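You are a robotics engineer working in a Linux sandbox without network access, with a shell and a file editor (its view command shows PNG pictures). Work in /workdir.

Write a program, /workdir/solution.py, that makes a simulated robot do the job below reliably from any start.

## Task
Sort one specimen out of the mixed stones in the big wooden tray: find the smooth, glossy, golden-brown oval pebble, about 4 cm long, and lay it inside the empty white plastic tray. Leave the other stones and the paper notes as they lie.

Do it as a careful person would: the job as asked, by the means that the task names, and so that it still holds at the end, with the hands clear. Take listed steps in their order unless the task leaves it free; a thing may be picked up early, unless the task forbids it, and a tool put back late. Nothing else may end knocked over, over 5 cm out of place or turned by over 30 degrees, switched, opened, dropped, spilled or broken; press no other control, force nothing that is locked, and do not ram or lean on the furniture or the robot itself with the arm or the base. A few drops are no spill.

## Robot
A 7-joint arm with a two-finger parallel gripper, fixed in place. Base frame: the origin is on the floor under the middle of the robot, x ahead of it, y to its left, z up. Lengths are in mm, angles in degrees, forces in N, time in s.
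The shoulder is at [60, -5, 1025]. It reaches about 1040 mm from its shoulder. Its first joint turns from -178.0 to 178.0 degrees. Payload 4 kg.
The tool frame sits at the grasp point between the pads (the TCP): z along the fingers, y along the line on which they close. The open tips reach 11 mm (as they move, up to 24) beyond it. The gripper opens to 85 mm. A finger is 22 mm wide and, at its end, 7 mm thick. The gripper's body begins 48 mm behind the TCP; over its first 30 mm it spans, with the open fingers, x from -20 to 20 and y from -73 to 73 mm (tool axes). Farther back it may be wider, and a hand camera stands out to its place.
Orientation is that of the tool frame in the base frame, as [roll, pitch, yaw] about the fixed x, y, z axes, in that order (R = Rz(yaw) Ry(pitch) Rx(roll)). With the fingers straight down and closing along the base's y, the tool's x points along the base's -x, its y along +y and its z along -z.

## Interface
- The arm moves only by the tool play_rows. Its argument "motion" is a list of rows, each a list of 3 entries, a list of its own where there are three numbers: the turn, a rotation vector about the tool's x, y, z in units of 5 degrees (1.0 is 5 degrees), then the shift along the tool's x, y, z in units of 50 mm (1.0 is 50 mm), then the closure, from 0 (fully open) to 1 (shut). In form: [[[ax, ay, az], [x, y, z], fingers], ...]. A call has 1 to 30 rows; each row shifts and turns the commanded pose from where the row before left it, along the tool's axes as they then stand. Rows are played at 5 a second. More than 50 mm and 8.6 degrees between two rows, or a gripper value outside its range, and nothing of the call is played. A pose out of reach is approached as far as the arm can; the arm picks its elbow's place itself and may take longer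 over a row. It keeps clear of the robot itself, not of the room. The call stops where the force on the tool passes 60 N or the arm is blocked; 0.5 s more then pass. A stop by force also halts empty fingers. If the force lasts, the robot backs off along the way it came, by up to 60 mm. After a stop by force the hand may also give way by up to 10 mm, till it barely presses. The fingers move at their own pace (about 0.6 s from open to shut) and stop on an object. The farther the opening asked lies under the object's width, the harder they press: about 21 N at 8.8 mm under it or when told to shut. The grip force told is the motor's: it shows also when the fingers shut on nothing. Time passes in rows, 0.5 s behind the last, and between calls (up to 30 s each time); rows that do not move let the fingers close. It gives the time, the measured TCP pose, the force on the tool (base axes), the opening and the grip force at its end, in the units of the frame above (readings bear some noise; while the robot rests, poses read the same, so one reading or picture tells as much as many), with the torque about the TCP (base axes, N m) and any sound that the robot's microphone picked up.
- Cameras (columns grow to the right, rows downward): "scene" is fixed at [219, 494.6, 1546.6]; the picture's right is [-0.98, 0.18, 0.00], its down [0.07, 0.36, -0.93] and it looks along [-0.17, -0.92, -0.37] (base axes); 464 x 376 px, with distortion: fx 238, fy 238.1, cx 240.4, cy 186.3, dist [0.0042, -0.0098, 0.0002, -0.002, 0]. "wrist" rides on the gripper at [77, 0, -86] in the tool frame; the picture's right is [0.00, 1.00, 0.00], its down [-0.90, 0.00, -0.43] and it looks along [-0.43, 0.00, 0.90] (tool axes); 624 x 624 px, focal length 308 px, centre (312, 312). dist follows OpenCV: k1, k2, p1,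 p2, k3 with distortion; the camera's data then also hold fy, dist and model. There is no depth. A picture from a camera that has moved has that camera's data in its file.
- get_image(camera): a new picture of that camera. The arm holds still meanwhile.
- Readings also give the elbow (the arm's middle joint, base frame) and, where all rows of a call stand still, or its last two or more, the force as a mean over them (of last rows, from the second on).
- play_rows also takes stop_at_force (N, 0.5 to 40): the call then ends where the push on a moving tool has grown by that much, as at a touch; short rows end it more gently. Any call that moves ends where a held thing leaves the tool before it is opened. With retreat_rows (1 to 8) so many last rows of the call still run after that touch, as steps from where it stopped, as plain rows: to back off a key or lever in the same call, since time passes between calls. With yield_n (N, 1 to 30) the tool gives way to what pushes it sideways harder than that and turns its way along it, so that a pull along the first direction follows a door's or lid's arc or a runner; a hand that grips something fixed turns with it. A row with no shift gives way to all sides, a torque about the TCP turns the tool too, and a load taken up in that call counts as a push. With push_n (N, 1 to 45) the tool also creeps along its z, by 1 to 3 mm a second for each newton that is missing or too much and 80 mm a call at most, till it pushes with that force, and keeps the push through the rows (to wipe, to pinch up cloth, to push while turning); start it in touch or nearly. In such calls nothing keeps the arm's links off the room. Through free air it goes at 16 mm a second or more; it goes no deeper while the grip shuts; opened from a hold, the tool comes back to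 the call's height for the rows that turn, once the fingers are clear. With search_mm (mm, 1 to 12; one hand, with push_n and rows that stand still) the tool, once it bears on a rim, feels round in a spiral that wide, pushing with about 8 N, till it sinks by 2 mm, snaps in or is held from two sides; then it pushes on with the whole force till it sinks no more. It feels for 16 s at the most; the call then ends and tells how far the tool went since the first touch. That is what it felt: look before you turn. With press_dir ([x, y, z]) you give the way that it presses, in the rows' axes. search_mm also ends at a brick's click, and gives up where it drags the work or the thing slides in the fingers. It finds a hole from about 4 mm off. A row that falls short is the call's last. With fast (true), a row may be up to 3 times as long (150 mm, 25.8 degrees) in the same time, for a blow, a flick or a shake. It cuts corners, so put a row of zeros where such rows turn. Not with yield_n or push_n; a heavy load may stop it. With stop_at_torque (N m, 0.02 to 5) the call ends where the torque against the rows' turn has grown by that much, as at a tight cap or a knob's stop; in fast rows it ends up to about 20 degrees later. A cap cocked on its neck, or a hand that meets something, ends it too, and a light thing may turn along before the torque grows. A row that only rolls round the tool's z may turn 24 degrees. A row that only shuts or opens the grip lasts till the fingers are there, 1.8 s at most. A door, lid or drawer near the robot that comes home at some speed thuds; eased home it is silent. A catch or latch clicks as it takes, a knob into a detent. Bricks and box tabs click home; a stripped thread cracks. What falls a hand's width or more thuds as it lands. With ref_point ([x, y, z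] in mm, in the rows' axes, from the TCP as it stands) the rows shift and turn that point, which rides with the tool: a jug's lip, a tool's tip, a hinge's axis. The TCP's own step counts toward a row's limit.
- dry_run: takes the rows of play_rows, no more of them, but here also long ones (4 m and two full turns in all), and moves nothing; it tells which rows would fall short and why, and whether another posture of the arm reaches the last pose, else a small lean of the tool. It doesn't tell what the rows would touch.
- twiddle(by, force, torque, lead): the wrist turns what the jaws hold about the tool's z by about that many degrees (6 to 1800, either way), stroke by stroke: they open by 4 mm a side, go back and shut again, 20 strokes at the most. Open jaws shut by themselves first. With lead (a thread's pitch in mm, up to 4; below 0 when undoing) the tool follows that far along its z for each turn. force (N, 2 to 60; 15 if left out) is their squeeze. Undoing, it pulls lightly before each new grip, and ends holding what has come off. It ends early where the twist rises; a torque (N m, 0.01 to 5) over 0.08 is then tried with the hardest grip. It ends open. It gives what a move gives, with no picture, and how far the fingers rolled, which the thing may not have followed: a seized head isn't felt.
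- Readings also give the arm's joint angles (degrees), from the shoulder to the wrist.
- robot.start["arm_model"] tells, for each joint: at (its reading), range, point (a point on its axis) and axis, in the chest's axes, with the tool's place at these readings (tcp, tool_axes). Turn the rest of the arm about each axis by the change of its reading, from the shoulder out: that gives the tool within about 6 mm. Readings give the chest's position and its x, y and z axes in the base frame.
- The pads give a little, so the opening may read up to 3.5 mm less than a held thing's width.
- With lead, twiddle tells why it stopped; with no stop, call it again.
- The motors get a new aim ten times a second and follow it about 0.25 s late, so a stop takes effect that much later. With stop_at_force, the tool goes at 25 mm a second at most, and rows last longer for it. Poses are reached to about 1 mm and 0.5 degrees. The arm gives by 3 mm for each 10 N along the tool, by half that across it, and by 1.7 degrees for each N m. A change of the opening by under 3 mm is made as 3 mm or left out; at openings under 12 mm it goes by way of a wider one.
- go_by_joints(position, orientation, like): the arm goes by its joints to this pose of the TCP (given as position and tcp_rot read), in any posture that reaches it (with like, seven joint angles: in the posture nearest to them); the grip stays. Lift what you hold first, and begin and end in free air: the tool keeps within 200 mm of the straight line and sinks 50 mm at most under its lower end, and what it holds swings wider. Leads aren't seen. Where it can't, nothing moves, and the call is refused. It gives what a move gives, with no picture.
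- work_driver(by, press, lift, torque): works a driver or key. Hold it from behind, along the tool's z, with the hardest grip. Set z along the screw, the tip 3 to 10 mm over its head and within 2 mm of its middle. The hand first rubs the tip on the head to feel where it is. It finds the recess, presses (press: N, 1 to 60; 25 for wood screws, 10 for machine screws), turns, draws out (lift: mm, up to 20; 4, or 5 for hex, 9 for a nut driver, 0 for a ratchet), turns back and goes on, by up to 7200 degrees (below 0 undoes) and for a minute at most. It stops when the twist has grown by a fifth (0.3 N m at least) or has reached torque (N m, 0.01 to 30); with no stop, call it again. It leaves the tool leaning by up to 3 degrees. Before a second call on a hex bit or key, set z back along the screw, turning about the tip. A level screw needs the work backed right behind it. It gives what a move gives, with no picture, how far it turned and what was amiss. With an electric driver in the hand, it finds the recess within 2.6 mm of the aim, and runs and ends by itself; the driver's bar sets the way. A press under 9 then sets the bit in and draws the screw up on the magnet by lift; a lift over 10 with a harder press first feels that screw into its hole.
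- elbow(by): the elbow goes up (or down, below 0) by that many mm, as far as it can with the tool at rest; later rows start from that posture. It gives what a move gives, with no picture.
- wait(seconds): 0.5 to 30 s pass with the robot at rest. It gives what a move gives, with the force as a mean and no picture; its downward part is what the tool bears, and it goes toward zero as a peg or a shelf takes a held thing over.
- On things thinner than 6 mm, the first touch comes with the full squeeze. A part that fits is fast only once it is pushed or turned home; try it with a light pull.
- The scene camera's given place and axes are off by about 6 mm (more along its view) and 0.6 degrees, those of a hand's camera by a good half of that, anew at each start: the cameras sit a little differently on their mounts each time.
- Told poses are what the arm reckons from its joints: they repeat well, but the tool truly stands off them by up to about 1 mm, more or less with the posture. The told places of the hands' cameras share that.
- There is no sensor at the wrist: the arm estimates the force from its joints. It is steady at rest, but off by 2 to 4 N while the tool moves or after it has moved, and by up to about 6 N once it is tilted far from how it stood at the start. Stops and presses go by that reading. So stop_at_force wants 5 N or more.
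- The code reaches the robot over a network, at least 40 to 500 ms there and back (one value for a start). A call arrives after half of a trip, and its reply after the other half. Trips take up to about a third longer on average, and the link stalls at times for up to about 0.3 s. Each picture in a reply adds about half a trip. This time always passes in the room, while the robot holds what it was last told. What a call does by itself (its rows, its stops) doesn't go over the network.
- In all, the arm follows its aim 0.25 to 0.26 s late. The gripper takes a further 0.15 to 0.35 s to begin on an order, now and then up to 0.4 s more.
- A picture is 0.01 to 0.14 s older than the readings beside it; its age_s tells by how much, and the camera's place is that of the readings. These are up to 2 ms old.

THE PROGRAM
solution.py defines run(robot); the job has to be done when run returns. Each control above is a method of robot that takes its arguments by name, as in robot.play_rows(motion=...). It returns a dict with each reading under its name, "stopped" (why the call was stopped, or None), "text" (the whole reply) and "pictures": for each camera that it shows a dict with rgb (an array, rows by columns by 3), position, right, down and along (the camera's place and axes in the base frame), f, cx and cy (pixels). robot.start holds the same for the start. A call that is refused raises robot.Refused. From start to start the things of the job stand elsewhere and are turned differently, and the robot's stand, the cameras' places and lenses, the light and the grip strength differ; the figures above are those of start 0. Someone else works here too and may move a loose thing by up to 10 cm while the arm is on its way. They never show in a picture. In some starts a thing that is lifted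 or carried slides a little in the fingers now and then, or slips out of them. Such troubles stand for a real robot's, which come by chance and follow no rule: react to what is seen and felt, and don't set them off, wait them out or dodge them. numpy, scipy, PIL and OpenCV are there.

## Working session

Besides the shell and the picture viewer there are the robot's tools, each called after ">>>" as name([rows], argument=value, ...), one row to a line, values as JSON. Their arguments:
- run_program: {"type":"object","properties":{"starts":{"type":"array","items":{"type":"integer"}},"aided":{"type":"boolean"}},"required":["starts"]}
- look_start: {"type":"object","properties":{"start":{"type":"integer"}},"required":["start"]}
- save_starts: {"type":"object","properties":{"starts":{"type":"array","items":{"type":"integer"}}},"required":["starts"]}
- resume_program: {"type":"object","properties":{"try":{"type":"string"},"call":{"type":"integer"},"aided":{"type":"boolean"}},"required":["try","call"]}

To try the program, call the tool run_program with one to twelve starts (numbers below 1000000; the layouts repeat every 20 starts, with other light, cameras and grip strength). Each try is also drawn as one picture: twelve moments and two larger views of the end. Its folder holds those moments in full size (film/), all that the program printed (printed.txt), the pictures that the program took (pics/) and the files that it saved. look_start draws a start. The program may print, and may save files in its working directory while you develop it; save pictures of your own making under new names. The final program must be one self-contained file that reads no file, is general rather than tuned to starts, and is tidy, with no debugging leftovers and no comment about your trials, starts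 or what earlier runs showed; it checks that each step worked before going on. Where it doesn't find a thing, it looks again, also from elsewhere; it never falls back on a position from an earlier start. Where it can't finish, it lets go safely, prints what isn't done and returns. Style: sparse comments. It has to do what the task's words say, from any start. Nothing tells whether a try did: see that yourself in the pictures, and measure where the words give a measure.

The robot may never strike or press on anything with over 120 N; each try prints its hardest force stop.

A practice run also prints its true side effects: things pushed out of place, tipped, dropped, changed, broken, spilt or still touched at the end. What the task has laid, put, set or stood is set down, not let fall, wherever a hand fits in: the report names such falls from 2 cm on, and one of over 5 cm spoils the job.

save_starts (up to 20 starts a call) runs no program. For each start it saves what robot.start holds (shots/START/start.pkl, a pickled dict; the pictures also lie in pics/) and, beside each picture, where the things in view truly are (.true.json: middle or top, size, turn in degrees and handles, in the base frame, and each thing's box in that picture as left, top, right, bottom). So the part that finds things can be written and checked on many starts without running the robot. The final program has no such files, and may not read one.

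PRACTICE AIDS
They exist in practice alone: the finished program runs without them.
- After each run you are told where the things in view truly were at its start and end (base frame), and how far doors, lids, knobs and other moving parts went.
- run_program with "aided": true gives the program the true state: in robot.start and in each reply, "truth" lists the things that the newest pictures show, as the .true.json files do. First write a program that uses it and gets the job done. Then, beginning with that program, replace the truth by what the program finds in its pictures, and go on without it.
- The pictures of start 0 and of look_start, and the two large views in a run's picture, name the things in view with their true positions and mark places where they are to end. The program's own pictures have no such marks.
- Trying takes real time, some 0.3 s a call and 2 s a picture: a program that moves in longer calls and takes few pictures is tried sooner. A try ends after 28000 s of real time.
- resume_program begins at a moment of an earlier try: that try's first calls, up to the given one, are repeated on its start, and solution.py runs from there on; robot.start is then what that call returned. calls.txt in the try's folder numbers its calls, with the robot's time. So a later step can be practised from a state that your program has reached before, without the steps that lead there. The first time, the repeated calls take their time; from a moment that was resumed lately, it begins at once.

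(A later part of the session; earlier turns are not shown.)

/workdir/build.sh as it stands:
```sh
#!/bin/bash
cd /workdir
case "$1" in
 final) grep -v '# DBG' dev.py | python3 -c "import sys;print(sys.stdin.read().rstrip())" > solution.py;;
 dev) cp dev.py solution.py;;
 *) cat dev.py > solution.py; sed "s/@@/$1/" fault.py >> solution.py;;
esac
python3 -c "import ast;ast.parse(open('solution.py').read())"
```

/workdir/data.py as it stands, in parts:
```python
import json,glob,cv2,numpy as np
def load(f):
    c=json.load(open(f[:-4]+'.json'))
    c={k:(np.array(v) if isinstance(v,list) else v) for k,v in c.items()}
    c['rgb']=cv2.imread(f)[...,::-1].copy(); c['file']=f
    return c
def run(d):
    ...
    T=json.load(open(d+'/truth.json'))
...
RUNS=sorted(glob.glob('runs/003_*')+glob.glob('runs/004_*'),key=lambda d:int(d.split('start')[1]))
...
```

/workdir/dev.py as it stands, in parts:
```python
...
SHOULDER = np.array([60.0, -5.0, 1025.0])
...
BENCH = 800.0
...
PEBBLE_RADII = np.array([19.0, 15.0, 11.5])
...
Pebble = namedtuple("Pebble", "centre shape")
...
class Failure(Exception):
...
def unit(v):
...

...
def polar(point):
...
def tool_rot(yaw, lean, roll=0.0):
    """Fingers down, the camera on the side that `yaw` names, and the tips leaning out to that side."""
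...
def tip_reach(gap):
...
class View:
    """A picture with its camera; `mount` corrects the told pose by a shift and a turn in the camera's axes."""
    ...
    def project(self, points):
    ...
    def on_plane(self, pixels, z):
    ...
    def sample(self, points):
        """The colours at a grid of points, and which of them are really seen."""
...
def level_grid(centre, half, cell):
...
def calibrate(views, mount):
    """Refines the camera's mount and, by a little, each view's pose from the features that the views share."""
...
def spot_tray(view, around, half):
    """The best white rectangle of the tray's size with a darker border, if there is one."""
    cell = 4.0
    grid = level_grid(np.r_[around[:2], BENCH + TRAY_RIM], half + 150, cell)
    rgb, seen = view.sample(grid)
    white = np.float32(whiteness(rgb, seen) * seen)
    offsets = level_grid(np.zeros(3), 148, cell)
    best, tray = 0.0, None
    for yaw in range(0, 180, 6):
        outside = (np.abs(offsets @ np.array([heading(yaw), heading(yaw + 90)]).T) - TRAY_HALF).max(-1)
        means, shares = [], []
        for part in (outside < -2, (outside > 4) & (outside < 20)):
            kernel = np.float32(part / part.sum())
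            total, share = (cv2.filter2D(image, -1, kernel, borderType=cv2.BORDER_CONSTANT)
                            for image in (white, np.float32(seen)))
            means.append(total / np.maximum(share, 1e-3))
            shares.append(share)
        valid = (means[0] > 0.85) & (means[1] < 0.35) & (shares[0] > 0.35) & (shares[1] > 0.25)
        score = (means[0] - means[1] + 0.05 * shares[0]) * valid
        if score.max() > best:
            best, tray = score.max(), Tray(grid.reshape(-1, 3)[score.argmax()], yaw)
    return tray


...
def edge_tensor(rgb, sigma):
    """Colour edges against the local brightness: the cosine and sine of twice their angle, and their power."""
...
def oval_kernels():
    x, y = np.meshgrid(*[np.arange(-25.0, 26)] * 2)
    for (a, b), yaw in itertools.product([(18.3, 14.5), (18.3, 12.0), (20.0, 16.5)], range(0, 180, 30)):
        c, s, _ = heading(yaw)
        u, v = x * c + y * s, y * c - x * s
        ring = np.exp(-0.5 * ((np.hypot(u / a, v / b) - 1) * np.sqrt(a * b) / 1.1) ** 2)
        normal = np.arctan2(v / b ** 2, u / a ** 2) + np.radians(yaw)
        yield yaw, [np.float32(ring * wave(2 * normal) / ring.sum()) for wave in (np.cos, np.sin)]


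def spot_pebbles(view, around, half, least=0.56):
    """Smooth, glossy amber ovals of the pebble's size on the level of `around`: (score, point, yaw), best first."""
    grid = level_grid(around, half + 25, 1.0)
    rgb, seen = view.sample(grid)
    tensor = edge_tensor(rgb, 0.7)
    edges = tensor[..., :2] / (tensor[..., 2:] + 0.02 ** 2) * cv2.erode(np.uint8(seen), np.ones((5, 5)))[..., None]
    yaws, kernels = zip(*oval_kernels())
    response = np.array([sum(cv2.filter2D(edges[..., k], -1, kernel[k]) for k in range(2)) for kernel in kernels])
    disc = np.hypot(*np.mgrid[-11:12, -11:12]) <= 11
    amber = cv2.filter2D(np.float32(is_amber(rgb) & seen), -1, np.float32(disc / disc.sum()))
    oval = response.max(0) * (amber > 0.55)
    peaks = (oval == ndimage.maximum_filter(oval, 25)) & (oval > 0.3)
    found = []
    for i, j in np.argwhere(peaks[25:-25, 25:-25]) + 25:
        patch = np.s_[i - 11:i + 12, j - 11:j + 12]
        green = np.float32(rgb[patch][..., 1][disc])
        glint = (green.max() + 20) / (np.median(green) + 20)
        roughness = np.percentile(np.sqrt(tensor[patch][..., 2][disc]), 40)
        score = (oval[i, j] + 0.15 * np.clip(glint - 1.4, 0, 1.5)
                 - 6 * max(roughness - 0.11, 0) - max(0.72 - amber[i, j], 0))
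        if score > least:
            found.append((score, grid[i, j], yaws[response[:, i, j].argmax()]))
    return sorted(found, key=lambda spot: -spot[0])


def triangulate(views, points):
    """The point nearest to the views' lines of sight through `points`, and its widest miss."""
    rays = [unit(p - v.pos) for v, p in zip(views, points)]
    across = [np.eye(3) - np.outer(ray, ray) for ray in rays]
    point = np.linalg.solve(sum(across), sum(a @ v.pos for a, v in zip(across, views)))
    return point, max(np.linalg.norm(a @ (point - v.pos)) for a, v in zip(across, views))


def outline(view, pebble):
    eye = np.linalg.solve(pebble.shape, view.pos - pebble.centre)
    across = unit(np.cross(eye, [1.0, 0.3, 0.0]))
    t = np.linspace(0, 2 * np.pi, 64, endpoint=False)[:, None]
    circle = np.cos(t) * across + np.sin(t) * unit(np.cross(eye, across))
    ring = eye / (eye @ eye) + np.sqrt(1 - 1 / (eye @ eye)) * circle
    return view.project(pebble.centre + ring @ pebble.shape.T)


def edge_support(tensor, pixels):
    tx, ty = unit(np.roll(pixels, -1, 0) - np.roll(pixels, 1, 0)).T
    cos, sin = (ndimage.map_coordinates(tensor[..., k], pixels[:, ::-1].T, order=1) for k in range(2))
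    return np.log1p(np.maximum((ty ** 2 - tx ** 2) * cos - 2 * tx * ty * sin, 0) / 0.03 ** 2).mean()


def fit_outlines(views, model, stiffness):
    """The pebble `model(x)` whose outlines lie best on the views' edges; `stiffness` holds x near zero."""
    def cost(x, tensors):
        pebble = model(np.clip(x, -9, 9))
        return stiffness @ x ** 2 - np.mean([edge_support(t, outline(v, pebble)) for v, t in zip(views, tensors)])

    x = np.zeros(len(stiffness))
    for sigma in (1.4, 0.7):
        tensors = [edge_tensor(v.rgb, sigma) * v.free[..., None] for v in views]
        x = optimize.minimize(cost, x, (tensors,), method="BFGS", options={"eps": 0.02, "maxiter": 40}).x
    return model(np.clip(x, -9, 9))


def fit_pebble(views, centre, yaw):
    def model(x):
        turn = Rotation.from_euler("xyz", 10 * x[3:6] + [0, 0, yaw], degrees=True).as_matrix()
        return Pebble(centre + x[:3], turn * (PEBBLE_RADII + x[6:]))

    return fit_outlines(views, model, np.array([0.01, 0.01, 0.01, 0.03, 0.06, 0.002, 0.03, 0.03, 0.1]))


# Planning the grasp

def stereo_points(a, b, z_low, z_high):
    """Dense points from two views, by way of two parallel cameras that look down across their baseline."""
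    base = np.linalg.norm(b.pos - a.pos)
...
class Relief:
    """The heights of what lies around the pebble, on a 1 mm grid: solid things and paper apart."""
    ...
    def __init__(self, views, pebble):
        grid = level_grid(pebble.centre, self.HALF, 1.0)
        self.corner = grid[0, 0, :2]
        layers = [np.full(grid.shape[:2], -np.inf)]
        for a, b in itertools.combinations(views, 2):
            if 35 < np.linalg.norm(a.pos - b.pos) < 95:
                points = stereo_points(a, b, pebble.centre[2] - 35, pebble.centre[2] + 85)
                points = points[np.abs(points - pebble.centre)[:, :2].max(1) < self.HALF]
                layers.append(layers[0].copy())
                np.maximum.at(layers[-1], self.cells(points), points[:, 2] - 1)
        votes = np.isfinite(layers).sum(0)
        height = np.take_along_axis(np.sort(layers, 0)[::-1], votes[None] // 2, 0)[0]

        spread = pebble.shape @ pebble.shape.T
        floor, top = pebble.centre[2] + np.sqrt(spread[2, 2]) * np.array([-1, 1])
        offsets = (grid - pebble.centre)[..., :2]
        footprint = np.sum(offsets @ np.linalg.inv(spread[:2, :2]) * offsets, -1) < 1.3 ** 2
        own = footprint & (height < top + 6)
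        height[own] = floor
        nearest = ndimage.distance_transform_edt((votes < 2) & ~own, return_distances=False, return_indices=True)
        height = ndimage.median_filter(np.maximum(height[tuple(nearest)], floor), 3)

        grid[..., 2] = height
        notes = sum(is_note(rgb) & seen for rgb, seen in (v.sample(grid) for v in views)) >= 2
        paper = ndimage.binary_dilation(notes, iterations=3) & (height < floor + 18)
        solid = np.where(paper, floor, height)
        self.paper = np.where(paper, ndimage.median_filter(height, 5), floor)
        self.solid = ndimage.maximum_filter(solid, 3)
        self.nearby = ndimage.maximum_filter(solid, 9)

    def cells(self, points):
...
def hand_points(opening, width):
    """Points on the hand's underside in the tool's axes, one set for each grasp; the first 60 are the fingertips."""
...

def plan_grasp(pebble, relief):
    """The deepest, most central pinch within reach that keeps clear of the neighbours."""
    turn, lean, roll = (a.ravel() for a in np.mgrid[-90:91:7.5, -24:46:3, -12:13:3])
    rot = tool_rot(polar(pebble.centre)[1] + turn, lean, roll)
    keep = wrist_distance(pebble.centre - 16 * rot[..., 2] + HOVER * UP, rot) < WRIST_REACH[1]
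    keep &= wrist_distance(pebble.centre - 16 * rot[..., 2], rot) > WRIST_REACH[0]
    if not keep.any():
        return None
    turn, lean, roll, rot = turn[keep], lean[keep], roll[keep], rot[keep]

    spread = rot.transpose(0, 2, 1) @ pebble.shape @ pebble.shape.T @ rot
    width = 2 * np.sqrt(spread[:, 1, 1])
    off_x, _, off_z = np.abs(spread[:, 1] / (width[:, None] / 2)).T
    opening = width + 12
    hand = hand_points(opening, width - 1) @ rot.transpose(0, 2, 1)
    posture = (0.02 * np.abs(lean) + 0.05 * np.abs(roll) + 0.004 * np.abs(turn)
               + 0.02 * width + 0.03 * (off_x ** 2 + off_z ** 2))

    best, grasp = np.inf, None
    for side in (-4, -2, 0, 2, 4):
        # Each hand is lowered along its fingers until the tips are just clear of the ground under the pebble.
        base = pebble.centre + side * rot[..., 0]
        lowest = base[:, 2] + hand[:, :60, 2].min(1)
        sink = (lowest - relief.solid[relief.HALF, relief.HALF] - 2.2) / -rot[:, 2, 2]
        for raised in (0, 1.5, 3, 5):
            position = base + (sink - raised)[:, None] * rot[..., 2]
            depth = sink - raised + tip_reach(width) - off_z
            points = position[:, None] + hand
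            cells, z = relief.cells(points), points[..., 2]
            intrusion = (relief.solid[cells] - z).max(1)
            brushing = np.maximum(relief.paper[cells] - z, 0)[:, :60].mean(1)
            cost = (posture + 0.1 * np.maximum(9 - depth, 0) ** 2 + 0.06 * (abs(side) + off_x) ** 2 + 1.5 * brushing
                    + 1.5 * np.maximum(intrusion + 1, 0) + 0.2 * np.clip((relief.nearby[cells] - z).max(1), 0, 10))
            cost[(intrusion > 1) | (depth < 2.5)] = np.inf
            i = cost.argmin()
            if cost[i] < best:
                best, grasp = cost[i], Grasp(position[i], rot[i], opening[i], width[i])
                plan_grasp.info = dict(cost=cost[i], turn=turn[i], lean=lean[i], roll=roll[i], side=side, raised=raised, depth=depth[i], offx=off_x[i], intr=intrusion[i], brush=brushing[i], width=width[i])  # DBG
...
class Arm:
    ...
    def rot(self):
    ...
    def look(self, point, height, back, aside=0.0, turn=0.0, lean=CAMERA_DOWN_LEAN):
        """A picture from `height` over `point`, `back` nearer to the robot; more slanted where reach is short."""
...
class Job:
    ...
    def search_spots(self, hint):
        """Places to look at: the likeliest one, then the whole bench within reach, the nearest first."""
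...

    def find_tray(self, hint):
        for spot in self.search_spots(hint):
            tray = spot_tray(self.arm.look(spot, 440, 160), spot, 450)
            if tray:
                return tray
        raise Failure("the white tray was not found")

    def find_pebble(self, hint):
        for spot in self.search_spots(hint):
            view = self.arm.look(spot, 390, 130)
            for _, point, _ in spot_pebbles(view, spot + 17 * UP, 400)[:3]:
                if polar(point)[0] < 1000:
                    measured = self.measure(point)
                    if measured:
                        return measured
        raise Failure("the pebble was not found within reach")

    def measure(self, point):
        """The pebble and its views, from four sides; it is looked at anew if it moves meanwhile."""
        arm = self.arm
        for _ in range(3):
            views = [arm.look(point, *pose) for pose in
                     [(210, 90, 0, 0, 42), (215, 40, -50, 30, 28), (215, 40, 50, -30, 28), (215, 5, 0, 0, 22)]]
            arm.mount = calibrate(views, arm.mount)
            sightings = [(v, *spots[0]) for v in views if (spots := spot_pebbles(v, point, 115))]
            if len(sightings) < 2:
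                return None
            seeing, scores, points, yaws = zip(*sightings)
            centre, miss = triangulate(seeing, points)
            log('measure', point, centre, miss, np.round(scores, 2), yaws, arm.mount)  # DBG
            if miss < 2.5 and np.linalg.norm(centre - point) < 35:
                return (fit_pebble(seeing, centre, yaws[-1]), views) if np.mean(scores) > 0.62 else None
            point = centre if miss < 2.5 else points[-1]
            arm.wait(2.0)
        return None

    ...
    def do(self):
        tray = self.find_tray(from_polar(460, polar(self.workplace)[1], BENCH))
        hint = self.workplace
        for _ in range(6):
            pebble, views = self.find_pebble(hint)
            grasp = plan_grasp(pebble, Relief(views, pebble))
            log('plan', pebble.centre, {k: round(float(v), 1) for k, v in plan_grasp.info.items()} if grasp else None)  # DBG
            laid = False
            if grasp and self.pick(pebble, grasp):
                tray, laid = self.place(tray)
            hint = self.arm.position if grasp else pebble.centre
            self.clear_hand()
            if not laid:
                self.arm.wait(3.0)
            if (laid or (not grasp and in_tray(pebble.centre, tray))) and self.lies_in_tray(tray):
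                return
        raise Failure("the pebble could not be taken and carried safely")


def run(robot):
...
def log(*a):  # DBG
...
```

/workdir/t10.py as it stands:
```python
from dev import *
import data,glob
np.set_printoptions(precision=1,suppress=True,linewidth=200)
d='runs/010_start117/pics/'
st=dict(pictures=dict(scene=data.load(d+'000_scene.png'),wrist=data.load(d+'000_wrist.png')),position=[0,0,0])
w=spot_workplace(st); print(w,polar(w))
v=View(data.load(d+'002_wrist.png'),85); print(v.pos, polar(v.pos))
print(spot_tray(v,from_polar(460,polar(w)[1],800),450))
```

View /workdir/runs/010_start117/film.png

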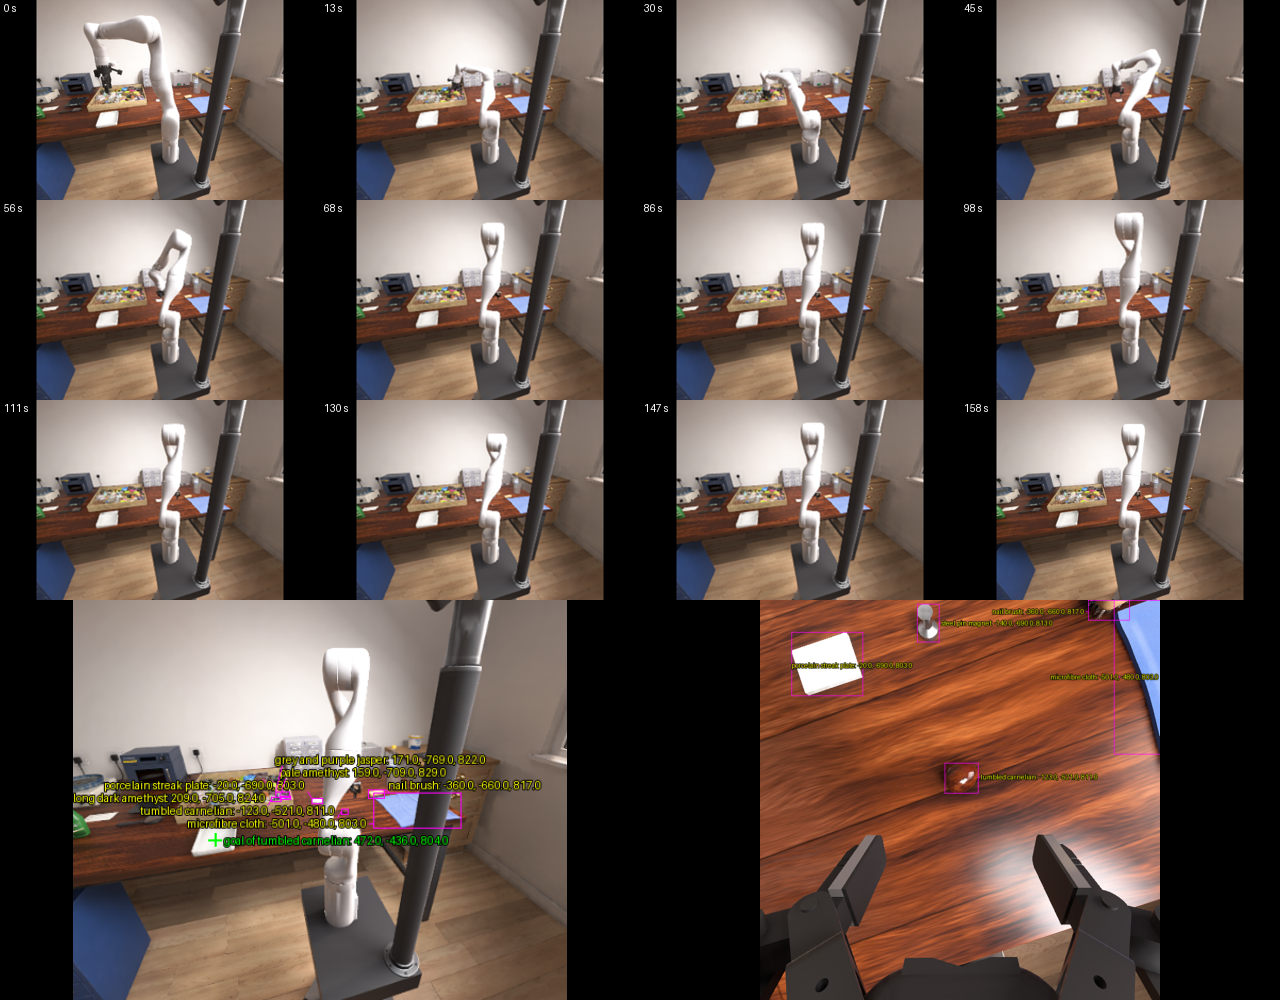

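```bash
cd /workdir && python3 - <<'EOF'
s=open('dev.py').read()
s=s.replace("""    best, tray = 0.0, None
    for yaw in range(0, 180, 6):""","""    radius = np.linalg.norm((grid - SHOULDER)[..., :2], axis=-1)
    best, tray = 0.0, None
    for yaw in range(0, 180, 6):""")
s=s.replace("""        score = (means[0] - means[1] + 0.05 * shares[0]) * valid
""","""        score = (means[0] - means[1] + 0.15 * shares[0]) * (valid & (radius > 270) & (radius < 1000))
""")
s=s.replace('''"""The best white rectangle of the tray's size with a darker border, if there is one."""''','''"""The best white rectangle of the tray's size with a darker border, clear of the robot's own white base."""''')
old=s[s.index("    def find_tray(self, hint):"):s.index("    def find_pebble(self, hint):")]
s=s.replace(old,'''    def find_tray(self, hint):
        """The white tray, once a picture from right over it agrees with the picture before."""
        for spot in self.search_spots(hint):
            before = spot_tray(self.arm.look(spot, 440, 160), spot, 450)
            for height in (330, 390, 330):
                tray = before and spot_tray(self.arm.look(before.centre, height, 110), before.centre, 150)
                log('tray', before, tray)  # DBG
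                if tray and np.linalg.norm(tray.centre - before.centre) < 25:
                    return tray
                before = tray
        raise Failure("the white tray was not found")

''')
open('dev.py','w').write(s)
EOF
python3 t10.py
cat > t11.py <<'EOF'
from dev import *
import data,glob
np.set_printoptions(precision=1,suppress=True,linewidth=200)
fs=sorted(glob.glob('runs/010_start117/pics/*wrist.png'))
print([f[-13:-10] for f in fs])
c=np.array([-123.,-521,811]); m=np.array([-1.2,0.4,7.,0.1,0.5,0.1])
rows=[]
for i in (9,13,18):
    V=[View(data.load(f),85,m) for f in fs[i:i+4]]
    ims=[]
    for v in V:
        g=level_grid(c,40,0.28); im=v.sample(g)[0].copy()
        im=np.uint8(255*(im/255.)**0.6)
        s=spot_pebbles(v,c,60)
        cv2.drawMarker(im,(143,143),(255,255,255),0,8)
        if s: cv2.drawMarker(im,tuple(np.int32((s[0][1]-g[0,0])[:2]/.28)),(0,255,0),0,8)
        ims.append(im)
    rows.append(np.hstack(ims))
cv2.imwrite('v/m.png',np.vstack(rows)[...,::-1])
EOF
python3 t11.py
```

```text
[  261.3 -1070.8   820. ] (np.float64(1084.6263412966457), np.float64(-79.30414105917319))
[ 115.9 -298.9 1240.5] (np.float64(299.1688820716486), np.float64(-79.23093203203527))
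Tray(centre=array([ 477.4, -437. ,  825. ]), yaw=96)
['000', '002', '005', '007', '010', '012', '014', '018', '033', '036', '038', '041', '043', '047', '049', '052', '054', '059', '062', '064', '067', '069', '074', '077', '079', '082', '084', '089', '092', '094', '096', '098', '102', '108', '110', '112', '115', '117']
```

View /workdir/v/m.png

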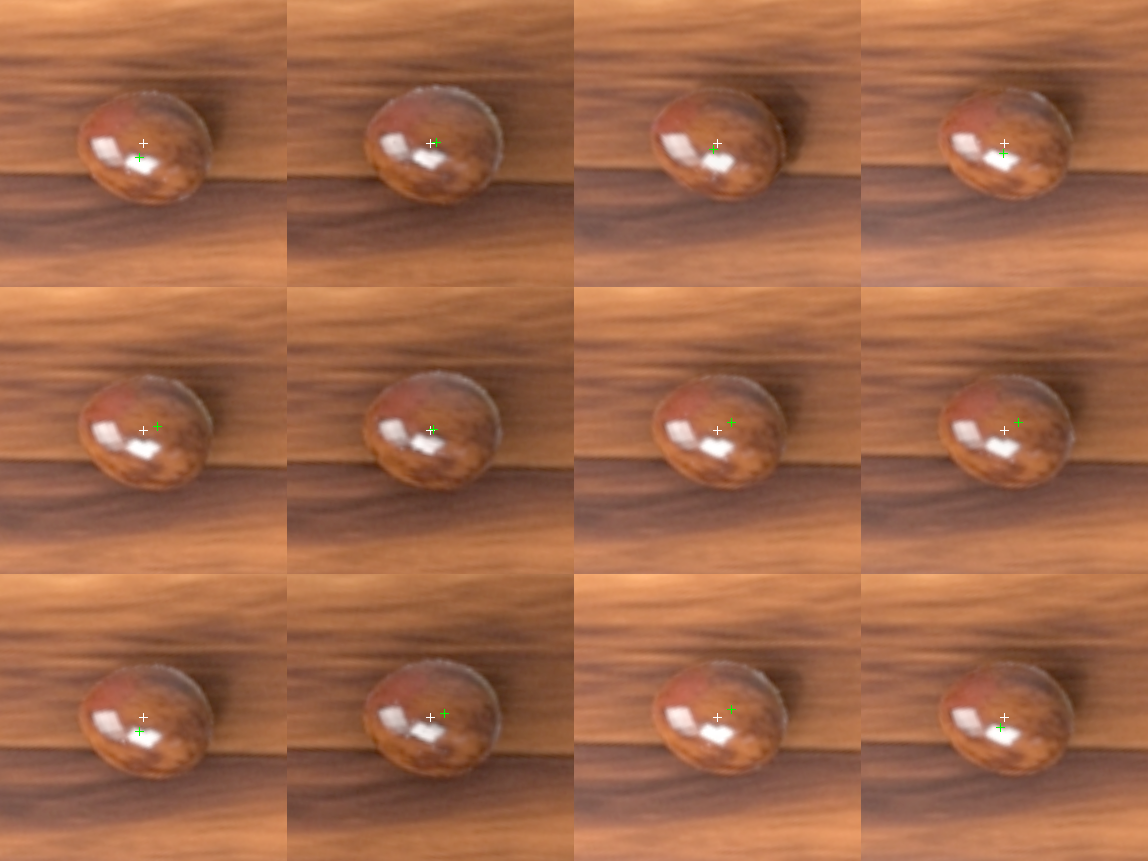

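```bash
cd /workdir && python3 - <<'EOF'
s=open('dev.py').read()
old=s[s.index("def outline(view, pebble):"):s.index("# Planning the grasp")]
new='''def outline(view, pebble):
    """The points of the pebble that the view shows as its edge."""
    eye = np.linalg.solve(pebble.shape, view.pos - pebble.centre)
    across = unit(np.cross(eye, [1.0, 0.3, 0.0]))
    t = np.linspace(0, 2 * np.pi, 64, endpoint=False)[:, None]
    circle = np.cos(t) * across + np.sin(t) * unit(np.cross(eye, across))
    ring = eye / (eye @ eye) + np.sqrt(1 - 1 / (eye @ eye)) * circle
    return pebble.centre + ring @ pebble.shape.T


def edge_support(views, sigma):
    """A function that tells how well a pebble, shifted by each of `shifts`, lies on the views' edges."""
    tensors = [edge_tensor(v.rgb, sigma) * v.free[..., None] for v in views]

    def support(pebble, shifts=np.zeros(3)):
        total = 0
        for view, tensor in zip(views, tensors):
            pixels = view.project(outline(view, pebble) + shifts[..., None, :])
            tx, ty = np.moveaxis(unit(np.roll(pixels, -1, -2) - np.roll(pixels, 1, -2)), -1, 0)
            cos, sin = (ndimage.map_coordinates(tensor[..., k], np.moveaxis(pixels, -1, 0)[::-1], order=1) for k in (0, 1))
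            total += np.log1p(np.maximum((ty ** 2 - tx ** 2) * cos - 2 * tx * ty * sin, 0) / 0.03 ** 2).mean(-1)
        return total / len(views)

    return support


def fit_outlines(views, model, stiffness):
    """The pebble `model(x)` whose outlines lie best on the views' edges; `stiffness` holds x near zero."""
    x = np.zeros(len(stiffness))
    for sigma in (1.4, 0.7):
        support = edge_support(views, sigma)
        x = optimize.minimize(lambda x: stiffness @ x ** 2 - support(model(np.clip(x, -9, 9))), x,
                              method="BFGS", options={"eps": 0.02, "maxiter": 40}).x
    return model(np.clip(x, -9, 9))


def fit_pebble(views, centre):
    """A coarse search over the pebble's place and turn near `centre`, then a fine fit of its pose and size."""
    def model(x, place, yaw):
        turn = Rotation.from_euler("xyz", 10 * x[3:6] + [0, 0, yaw], degrees=True).as_matrix()
        return Pebble(place + x[:3], turn * (PEBBLE_RADII + x[6:]))

    shifts = np.mgrid[-6:7:1.5, -6:7:1.5, -15:16:2.5].reshape(3, -1).T
    shifts = shifts[centre[2] + shifts[:, 2] > BENCH + PEBBLE_RADII[2] - 2]
    support = edge_support(views, 1.0)
    yaws = np.arange(0, 180, 20)
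    scores = np.array([support(model(np.zeros(9), centre, yaw), shifts) for yaw in yaws])
    i, j = np.unravel_index(scores.argmax(), scores.shape)
    stiffness = np.array([0.01, 0.01, 0.01, 0.03, 0.06, 0.002, 0.03, 0.03, 0.1])
    return fit_outlines(views, lambda x: model(x, centre + shifts[j], yaws[i]), stiffness)


'''
s=s.replace(old,new)
s=s.replace('''    """The point nearest to the views' lines of sight through `points`, and its widest miss."""''','''    """The place over the bench nearest to the views' lines of sight through `points`, and its widest miss."""''')
s=s.replace('''    point = np.linalg.solve(sum(across), sum(a @ v.pos for a, v in zip(across, views)))
''','''    point = np.linalg.solve(sum(across), sum(a @ v.pos for a, v in zip(across, views)))
    if point[2] < BENCH + PEBBLE_RADII[2]:
        point = np.mean([v.on_plane(v.project(p), BENCH + PEBBLE_RADII[2]) for v, p in zip(views, points)], 0)
''')
s=s.replace('''            seeing, scores, points, yaws = zip(*sightings)''','''            seeing, scores, points = zip(*sightings)''')
s=s.replace("np.round(scores, 2), yaws, arm.mount","np.round(scores, 2), arm.mount")
s=s.replace("if miss < 2.5 and np","if miss < 7 and np").replace("centre if miss < 2.5 else","centre if miss < 7 else").replace("fit_pebble(seeing, centre, yaws[-1])","fit_pebble(seeing, centre)")
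s=s.replace("for _, point, _ in spot_pebbles","for _, point in spot_pebbles")
s=s.replace("""        yield yaw, [np.float32(ring""","""        yield [np.float32(ring""")
s=s.replace("""    yaws, kernels = zip(*oval_kernels())
    response = np.array([sum(cv2.filter2D(edges[..., k], -1, kernel[k]) for k in range(2)) for kernel in kernels])
""","""    response = [sum(cv2.filter2D(edges[..., k], -1, kernel[k]) for k in (0, 1)) for kernel in oval_kernels()]
""").replace("oval = response.max(0) * (amber","oval = np.max(response, 0) * (amber").replace("found.append((score, grid[i, j], yaws[response[:, i, j].argmax()]))","found.append((score, grid[i, j]))").replace("(score, point, yaw), best first","(score, point), best first")
open('dev.py','w').write(s)
EOF
cat > t12.py <<'EOF'
import data,glob,time,sys,pickle
from dev import *
np.set_printoptions(precision=1,suppress=True,linewidth=200)
sets=[]
for d,i in [(d,3) for d in data.RUNS[::3]]+[(d,i) for d in data.TAB for i in (4,9,14)]:
    P,T=data.run(d); V=[View(p,85) for p in P[3 if i==3 else 0:][:0]]
    m=calibrate([View(p,85) for p in P[i:i+4]],np.zeros(6))
    sets.append((f'{d[5:]}:{i}',P[i:i+4],m,np.array(T[i+3]['tumbled carnelian']['centre'])))
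def add(d,idx,c):
    fs=sorted(glob.glob(f'runs/{d}/pics/*wrist.png')); P=[data.load(f) for f in fs]
    m=calibrate([View(p,85) for p in P[3:7]],np.zeros(6))
    for i in idx: sets.append((f'{d}:{i}',P[i:i+4],m,np.array(c,float)))
add('010_start117',(9,13,18,23),[-123,-521,811]); add('010_start116',(9,14,19),[244,-556,818]); add('010_start118',(13,),[95,-543,856])
add('009_start112',(9,),[229,-778,820]); add('009_start113',(9,),[277,-729,818]); add('009_start115',(9,),[226,-785,820])
pickle.dump(sets,open('sets.pkl','wb'))
EOF
python3 t12.py; cat > t13.py <<'EOF'
import data,glob,time,sys,pickle
from dev import *
from multiprocessing import Pool
np.set_printoptions(precision=1,suppress=True,linewidth=200)
def draw(V,peb,R,g):
    grid=level_grid(peb.centre,60,0.4); grid[...,2]=peb.centre[2]-6
    im=V[3].sample(grid)[0].copy()
    h=R.solid[R.cells(grid)]-(peb.centre[2]-11.5); im[(h>5)]=im[h>5]//2+np.uint8([0,0,110])
    if g:
        hp=hand_points(np.array([g.opening]),np.array([g.width]))[0][:60]@g.rot.T+g.position
        for p in hp: cv2.circle(im,tuple(np.int32((p[:2]-grid[0,0,:2])/.4)),2,(255,255,255),-1)
    return im[:,::-1]
def one(x):
    name,P,m,c=x
    V=[View(p,85,m) for p in P]; calibrate(V,m); t0=time.time()
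    S=[(v,*s[0]) for v in V if (s:=spot_pebbles(v,c+[5,3,-3],115))]
    if len(S)<2: return name+' none',None
    seeing,sc,pts=zip(*S); ce,miss=triangulate(seeing,pts)
    peb=fit_pebble(seeing,ce); t1=time.time(); R=Relief(V,peb); g=plan_grasp(peb,R)
    return ' '.join(map(str,(name,len(S),'%.2f %.1f'%(np.mean(sc),miss),ce-c,peb.centre-c,np.linalg.norm(peb.shape,axis=0),' '.join(f'{k}={v:.1f}' for k,v in plan_grasp.info.items() if k in('cost','lean','depth','intr','width')) if g else None,'%.1fs'%(t1-t0)))),draw(V,peb,R,g)
if __name__=='__main__':
    cv2.setNumThreads(1)
    sets=[s for s in pickle.load(open('sets.pkl','rb')) if len(sys.argv)<2 or sys.argv[1] in s[0]]
    out=Pool(4).map(one,sets); ims=[]
    for t,im in out:
        print(t)
        if im is not None: ims.append(im)
    n=min(7,len(ims))
    while len(ims)%n: ims.append(ims[0]*0)
    cv2.imwrite('v/m.png',np.vstack([np.hstack(ims[i:i+n]) for i in range(0,len(ims),n)])[...,::-1])
EOF
nproc; python3 t13.py
```

```text
2
003_start0:3 4 1.10 0.8 [-0.2 -1.7 -0.3] [ 0.  -1.4 -0.4] [18.  14.5 11.5] cost=3.0 lean=12.0 depth=5.7 intr=-1.4 width=36.0 5.2s
004_start3:3 4 1.10 0.5 [ 0.9  0.5 -0.6] [ 1.3  0.8 -0.2] [18.2 14.6 11.5] cost=1.9 lean=3.0 depth=6.6 intr=-2.0 width=29.2 5.6s
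004_start6:3 4 1.09 0.7 [-0.8 -1.  -1.6] [-0.7 -0.4 -0.4] [18.2 14.6 11.5] cost=3.2 lean=18.0 depth=6.0 intr=-1.8 width=35.8 5.5s
004_start9:3 4 1.10 0.6 [ 0.5 -0.7  0.9] [ 0.8 -0.9 -1.1] [18.  14.5 11.5] cost=2.4 lean=15.0 depth=6.1 intr=-1.4 width=29.7 5.1s
004_start12:3 4 1.11 0.7 [ 0.  -0.5  1.8] [ 0.4 -0.3  0.6] [18.2 14.6 11.5] cost=3.1 lean=15.0 depth=6.4 intr=-1.5 width=36.0 5.2s
005_start23:4 4 0.89 1.2 [-1.4  1.3  2.4] [-0.2 -0.3  1. ] [18.9 14.8 11.5] cost=0.8 lean=0.0 depth=8.3 intr=-1.7 width=37.7 5.0s
005_start23:9 4 0.85 3.1 [-0.4  0.1  0.5] [-0.3  1.4  2.4] [19.1 15.1 11.5] cost=0.7 lean=0.0 depth=8.7 intr=-2.2 width=30.1 5.7s
005_start23:14 4 0.91 1.4 [-0.7  0.5  6.1] [-0.5 -1.2  0.6] [19.3 15.1 11.5] cost=1.1 lean=6.0 depth=8.1 intr=-1.2 width=38.6 4.9s
005_start29:4 4 0.84 1.6 [0.3 1.9 0.5] [1.5 0.4 1. ] [18.2 15.  11.5] cost=0.9 lean=0.0 depth=8.4 intr=-1.2 width=36.4 5.1s
005_start29:9 4 0.82 1.2 [-0.3  0.6  0.5] [0.9 0.7 0.3] [18.9 14.3 11.5] cost=0.8 lean=0.0 depth=9.2 intr=-1.1 width=28.7 5.3s
005_start29:14 none
005_start46:4 4 0.88 1.8 [-2.5  3.8  7.4] [-1.4  0.7 -0.3] [19.3 14.8 11.5] cost=0.9 lean=0.0 depth=8.3 intr=-1.9 width=38.4 4.6s
005_start46:9 4 0.86 2.4 [-2.  -0.7 10.8] [-0.2 -0.7  3.3] [18.9 15.1 11.5] cost=0.7 lean=0.0 depth=8.8 intr=-2.2 width=30.3 4.9s
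005_start46:14 4 0.73 4.3 [ 2.4 -0.4 11.4] [-2.  -0.5  6.3] [18.7 14.8 11.5] cost=9.1 lean=3.0 depth=5.2 intr=-1.8 width=32.9 4.5s
005_start60:4 4 0.83 1.7 [0.3 1.5 0.5] [ 0.1  0.7 -0.9] [18.  14.2 11.5] cost=0.8 lean=0.0 depth=8.8 intr=-1.1 width=36.0 4.7s
005_start60:9 4 0.82 2.9 [0.8 0.9 0.5] [ 0.6  0.5 -0.2] [19.1 14.5 11.5] cost=0.9 lean=0.0 depth=8.9 intr=-1.7 width=38.1 4.7s
005_start60:14 3 0.87 0.9 [0.9 1.9 4.4] [-0.7 -1.2 -3. ] [19.1 15.1 11.5] cost=0.7 lean=0.0 depth=8.8 intr=-2.2 width=30.1 4.1s
010_start117:9 4 0.77 1.4 [-0.4  3.6  5. ] [0.1 0.2 0.8] [18.5 14.8 11.5] cost=0.9 lean=0.0 depth=8.4 intr=-2.2 width=36.9 5.0s
010_start117:13 4 0.79 4.0 [2.7 0.4 0.5] [1.1 0.1 2.7] [18.3 15.  11.5] cost=0.8 lean=0.0 depth=8.9 intr=-2.2 width=36.6 5.0s
010_start117:18 4 0.78 5.3 [1.6 2.4 9. ] [ 0.9 -0.6 -1.2] [18.7 15.2 11.5] cost=1.0 lean=0.0 depth=8.9 intr=-1.2 width=30.5 5.4s
010_start117:23 4 0.79 1.1 [-0.3  4.2  9.3] [ 0.6 -0.2 -1. ] [18.5 15.  11.5] cost=0.8 lean=0.0 depth=8.7 intr=-1.1 width=37.0 5.4s
010_start116:9 none
010_start116:14 4 0.84 0.8 [ 2.3 -0.7  2. ] [ 2.5 -1.3 -1.2] [18.5 14.8 11.5] None 5.4s
010_start116:19 4 0.85 0.6 [ 2.4 -0.4  3.2] [ 2.4 -1.  -0.6] [18.3 14.6 11.5] None 5.3s
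010_start118:13 4 0.97 0.2 [-0.1 -1.1  1.3] [ 0.1 -3.8 -3.8] [19.2 14.4 11.4] None 6.1s
009_start112:9 4 1.11 0.7 [0.1 0.5 1.7] [0.2 0.4 0.9] [18.3 14.5 11.5] cost=2.7 lean=24.0 depth=5.9 intr=-1.7 width=29.0 2.5s
009_start113:9 4 1.00 0.6 [ 1.9 -1.6  2.8] [ 1.5 -1.6  1.5] [18.4 14.8 11.5] cost=3.7 lean=9.0 depth=5.2 intr=-1.1 width=31.4 5.0s
009_start115:9 4 1.09 0.4 [-0.4 -0.8 -0.8] [-0.8 -0.7 -1.2] [18.3 14.6 11.5] cost=2.5 lean=18.0 depth=6.0 intr=-1.8 width=36.6 2.4s
```

```bash
cd /workdir && python3 t13.py 010_start11 >/dev/null; python3 - <<'EOF'
import cv2,numpy as np,glob
m=cv2.imread('/workdir/v/m.png'); print(m.shape)
a=cv2.imread(sorted(glob.glob('/workdir/runs/010_start116/pics/*wrist.png'))[17])
b=cv2.imread(sorted(glob.glob('/workdir/runs/010_start118/pics/*wrist.png'))[16])
top=cv2.resize(m[:301,301*4:301*7],(1248,416))
cv2.imwrite('/workdir/v/m.png',np.vstack([top,np.hstack([a,b])[:460]]))
EOF
```

```text
(301, 2107, 3)
```

View /workdir/v/m.png

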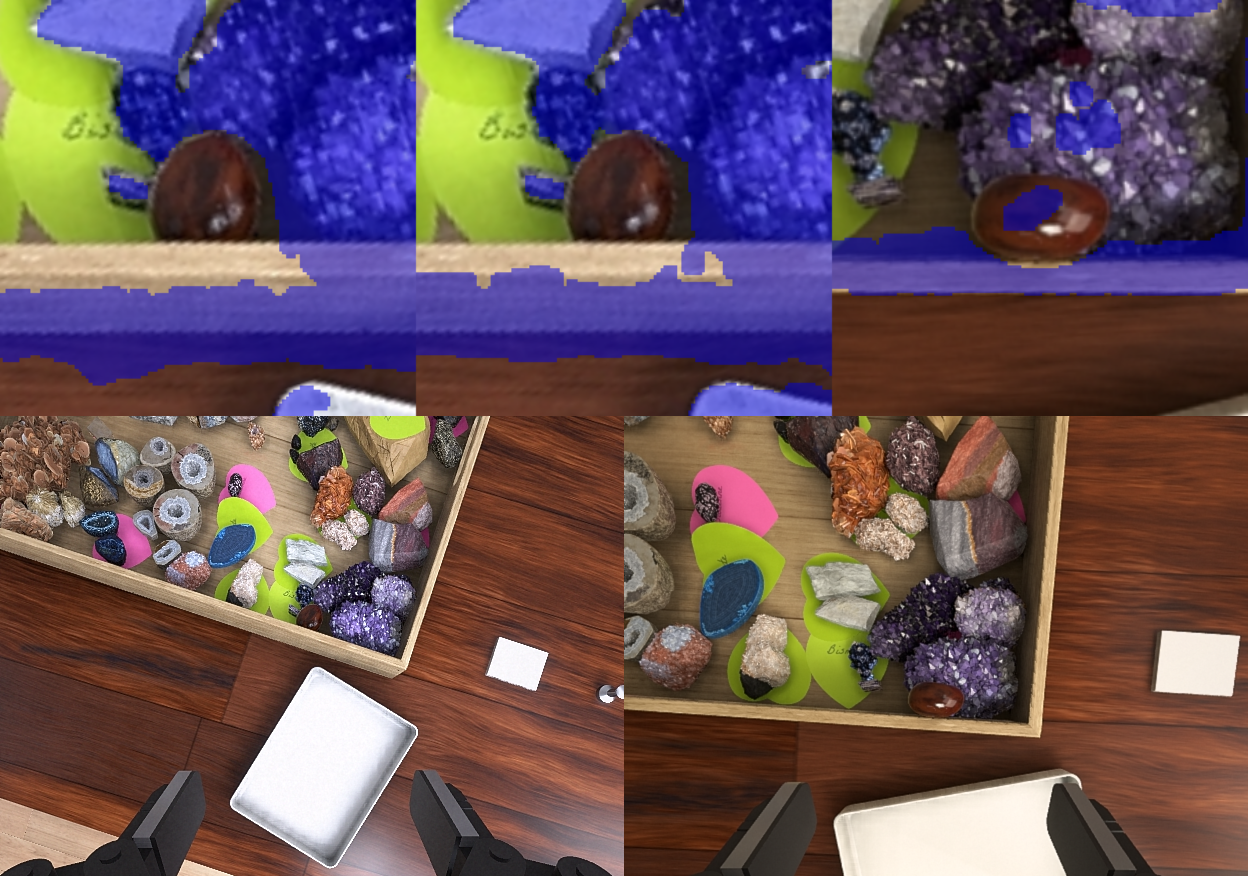

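```bash
cd /workdir && python3 - <<'EOF'
s=open('dev.py').read()
s=s.replace('''def plan_grasp(pebble, relief):
    """The deepest, most central pinch within reach that keeps clear of the neighbours."""''','''def plan_grasp(pebble, relief, nudge):
    """The deepest, most central pinch within reach that pushes no neighbour aside by more than `nudge`."""''')
s=s.replace("    opening = width + 12\n","    opening = width + (9 if nudge else 12)\n")
s=s.replace("""    best, grasp = np.inf, None
    for side in""","""    solid = ndimage.minimum_filter(relief.solid, 2 * nudge + 1)
    best, grasp = np.inf, None
    for side in""")
s=s.replace("intrusion = (relief.solid[cells] - z).max(1)","intrusion = (solid[cells] - z).max(1)")
s=s.replace("sink = (lowest - relief.solid[relief.HALF, relief.HALF] - 2.2)","sink = (lowest - relief.floor - 2.2)")
s=s.replace("        self.paper = np.where(","        self.floor = floor\n        self.paper = np.where(")
s=s.replace("own = footprint & (height < top + 6)","own = footprint & (height < top + 10)")
s=s.replace("""            grasp = plan_grasp(pebble, Relief(views, pebble))
""","""            relief = Relief(views, pebble)
            grasp = plan_grasp(pebble, relief, 0) or plan_grasp(pebble, relief, 2) or plan_grasp(pebble, relief, 4)
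""")
open('dev.py','w').write(s)
t=open('t13.py').read().replace("g=plan_grasp(peb,R)","g=plan_grasp(peb,R,0) or plan_grasp(peb,R,2) or plan_grasp(peb,R,4)").replace("'intr','width')","'intr','width','turn','roll','raised')")
open('t13.py','w').write(t)
EOF
python3 t13.py 010_start116;  python3 t13.py 010_start118
```

```text
010_start116:9 none
010_start116:14 4 0.84 0.8 [ 2.3 -0.7  2. ] [ 2.5 -1.3 -1.2] [18.5 14.8 11.5] None 3.2s
010_start116:19 4 0.85 0.6 [ 2.4 -0.4  3.2] [ 2.4 -1.  -0.6] [18.3 14.6 11.5] None 3.0s
010_start118:13 4 0.97 0.2 [-0.1 -1.1  1.3] [ 0.1 -3.8 -3.8] [19.2 14.4 11.4] cost=4.4 turn=-7.5 lean=9.0 roll=0.0 raised=0.0 depth=7.9 intr=-1.4 width=38.3 2.7s
```

```bash
cd /workdir && cat > t14.py <<'EOF'
import pickle
from dev import *
np.set_printoptions(precision=0,suppress=True,linewidth=220)
name,P,m,c=[s for s in pickle.load(open('sets.pkl','rb')) if s[0]=='010_start116:14'][0]
V=[View(p,85,m) for p in P]; calibrate(V,m)
S=[(v,*s[0]) for v in V if (s:=spot_pebbles(v,c,115))]
seeing,sc,pts=zip(*S); ce,miss=triangulate(seeing,pts)
peb=fit_pebble(seeing,ce); R=Relief(V,peb)
print(peb.centre,R.floor)
print(np.int32(R.solid[130-36:130+40:4,130-48:130+49:4]-800))
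EOF
python3 t14.py
```

```text
[ 247. -557.  818.] 806.7270403365708
[[22 24 26 28 31 32 33 32 32 31 28 28 27 26  6 17 18 18 16  6  6  6  6  6  6]
 [37 34 33 32 32 32 32 31 31 29 28 27 26 23 15 17 20 20 18  6  6  6  6  6  6]
 [37 37 36 35 36 31 29 29 28 27 26 26 24 21 15 17 19 20 19  6  6  6  6  6  6]
 [38 37 38 37 34 32 26 27 27 27 25 24 20 20 14 17 17 17 17  6  6  6  6  6  6]
 [40 38 38 37 35 32 29 24 23 22  6  6  6  6 11 14 17 15  6  6  6  6  6  6  6]
 [42 42 39 39 35 33 29 29 18  6  6  6  6  6  6 13 15  6  6  6  6  6  6  6  6]
 [43 43 41 40 37 34 30 29  6  6  6  6  6  6  6  6  6  6  6  6  6  6  6  6  6]
 [43 43 41 40 40 34 29 27  6  6  6  6  6  6  6  6  6  6 13 13  6  6  6  6  6]
 [43 42 41 40 36 33 29 26  6  6  6  6  6  6  6  6  6 13 13  6  6  6  6  6  6]
 [41 41 41 40 36 32 30 28  6  6  6  6  6  6  6  6  6  6  6  6  6  6  6  6  6]
 [40 40 39 38 34 32 30 17  6  6  6  6  6  6  6  6  6  6  6  6  6  6  6  6  6]
 [40 38 37 35 33 30 30  6  6  6  6  6  6  6  6  6  6  6  6  6  6  6  6  6  6]
 [33 33 34 32 30 30 30  6  6  6  6  6  6  6  6  6  6  6  6  6  6  6  6  6  6]
 [32 32 32 30 30 28  8  6  6  6  6  6  6  6  6  6  6  6  6  6  6  6  6  6  6]
 [30 29 29 28 28  8  8  6 56 56  6  6  6  6  6  6  6  6  6 57 58  6  6  7  8]
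 [58 57 54 55 55 55 56  6 56 57 57 57 57 56 58 58  6 58 56 57 58 58 58 58 58]
 [59 58 58 58 58 59 59 59 59 59 59 59 58 58 59 59 59 59 59 59 58 59 59 59 59]
 [59 58 58 58 58 59 58 58 59 59 58 58 58 58 59 59 59 58 58 58 58 59 59 59 59]
 [44 44 44 45 45 45 44 44 43 43 43 43 43 43 43 43 44 43 43 43 43 58 58 58 58]]
```

```bash
cd /workdir && sed -i 's/np.mgrid\[-90:91:7.5, -24:46:3, -12:13:3\])/np.meshgrid(np.arange(-90, 91, 7.5), np.arange(-24, 46, 3),\n                                                       np.arange(-12, 13, 3) * (2.5 if nudge else 1)))/' dev.py && grep -n -A2 "turn, lean, roll = (a" dev.py && python3 t13.py 010_start116
```

```text
428:    turn, lean, roll = (a.ravel() for a in np.meshgrid(np.arange(-90, 91, 7.5), np.arange(-24, 46, 3),
429-                                                       np.arange(-12, 13, 3) * (2.5 if nudge else 1)))
430-    rot = tool_rot(polar(pebble.centre)[1] + turn, lean, roll)
010_start116:9 none
010_start116:14 4 0.84 0.8 [ 2.3 -0.7  2. ] [ 2.5 -1.3 -1.2] [18.5 14.8 11.5] None 3.1s
010_start116:19 4 0.85 0.6 [ 2.4 -0.4  3.2] [ 2.4 -1.  -0.6] [18.3 14.6 11.5] None 3.1s
```

```bash
cd /workdir && cat >> t14.py <<'EOF'
np.set_printoptions(precision=1)
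solid=ndimage.minimum_filter(R.solid,9)
best=[]
for yaw in range(-135,-44,15):
  for lean in (-24,-12,0,12):
    for roll in (-24,-12,0,12,24):
        rot=tool_rot(yaw,lean,roll); w=np.array([2*np.sqrt((rot.T@peb.shape@peb.shape.T@rot)[1,1])])
        h=hand_points(w+9,w-1)[0]@rot.T
        for side in (-4,0,4):
            base=peb.centre+side*rot[:,0]
            sink=(base[2]+h[:60,2].min()-R.floor-2.2)/-rot[2,2]
            p=base+(sink-3)*rot[:,2]+h
            i=solid[R.cells(p)]-p[:,2]
            best.append((round(i.max(),1),yaw,lean,roll,side,i[:60].max().round(1),i[60:180].max().round(1),i[180:].max().round(1),round(float(sink-3+tip_reach(w)[0]),1)))
for b in sorted(best)[:6]: print(*b)
EOF
python3 t14.py | tail -6
```

```text
-4.9 -120 -12 -24 -4 -4.9 -12.0 -37.6 -4.8
-4.9 -120 0 -24 -4 -4.9 -12.2 -30.8 -3.5
-4.9 -120 0 -24 0 -4.9 -12.2 -32.2 -3.5
-4.9 -105 -12 -24 -4 -4.9 -12.0 -31.9 -4.8
-4.9 -105 -12 -24 0 -4.9 -12.0 -33.4 -5.8
-4.9 -105 0 -24 -4 -4.9 -12.2 -30.6 -3.4
```

```bash
cd /workdir && cat >> t14.py <<'EOF'
print()
for b in sorted(b for b in best if b[-1]>3)[:6]: print(*b)
EOF
python3 t14.py | tail -6
```

```text
9.4 -120 -24 0 -4 -4.9 9.4 -24.5 4.0
11.7 -135 -12 0 0 -0.4 11.7 -38.5 4.1
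11.9 -60 -24 0 -4 11.9 4.3 -30.6 4.0
12.1 -60 -12 0 4 12.1 6.4 -29.3 3.2
13.3 -120 -12 0 -4 12.6 13.3 -31.0 4.9
13.3 -90 12 0 -4 13.3 6.3 -35.5 3.2
```

```bash
cd /workdir && python3 - <<'EOF'
s=open('dev.py').read()
a=s.index("    turn, lean, roll = (a.ravel()"); b=s.index("    rot = tool_rot(polar(pebble.centre)[1] + turn")
s=s[:a]+"    turn, lean, roll = (a.ravel() for a in np.mgrid[-90:91:7.5, -24:46:3, -12:13:3])\n"+s[b:]
open('dev.py','w').write(s)
EOF
./build.sh "shift 100 35"
```

```text
(no output)
```

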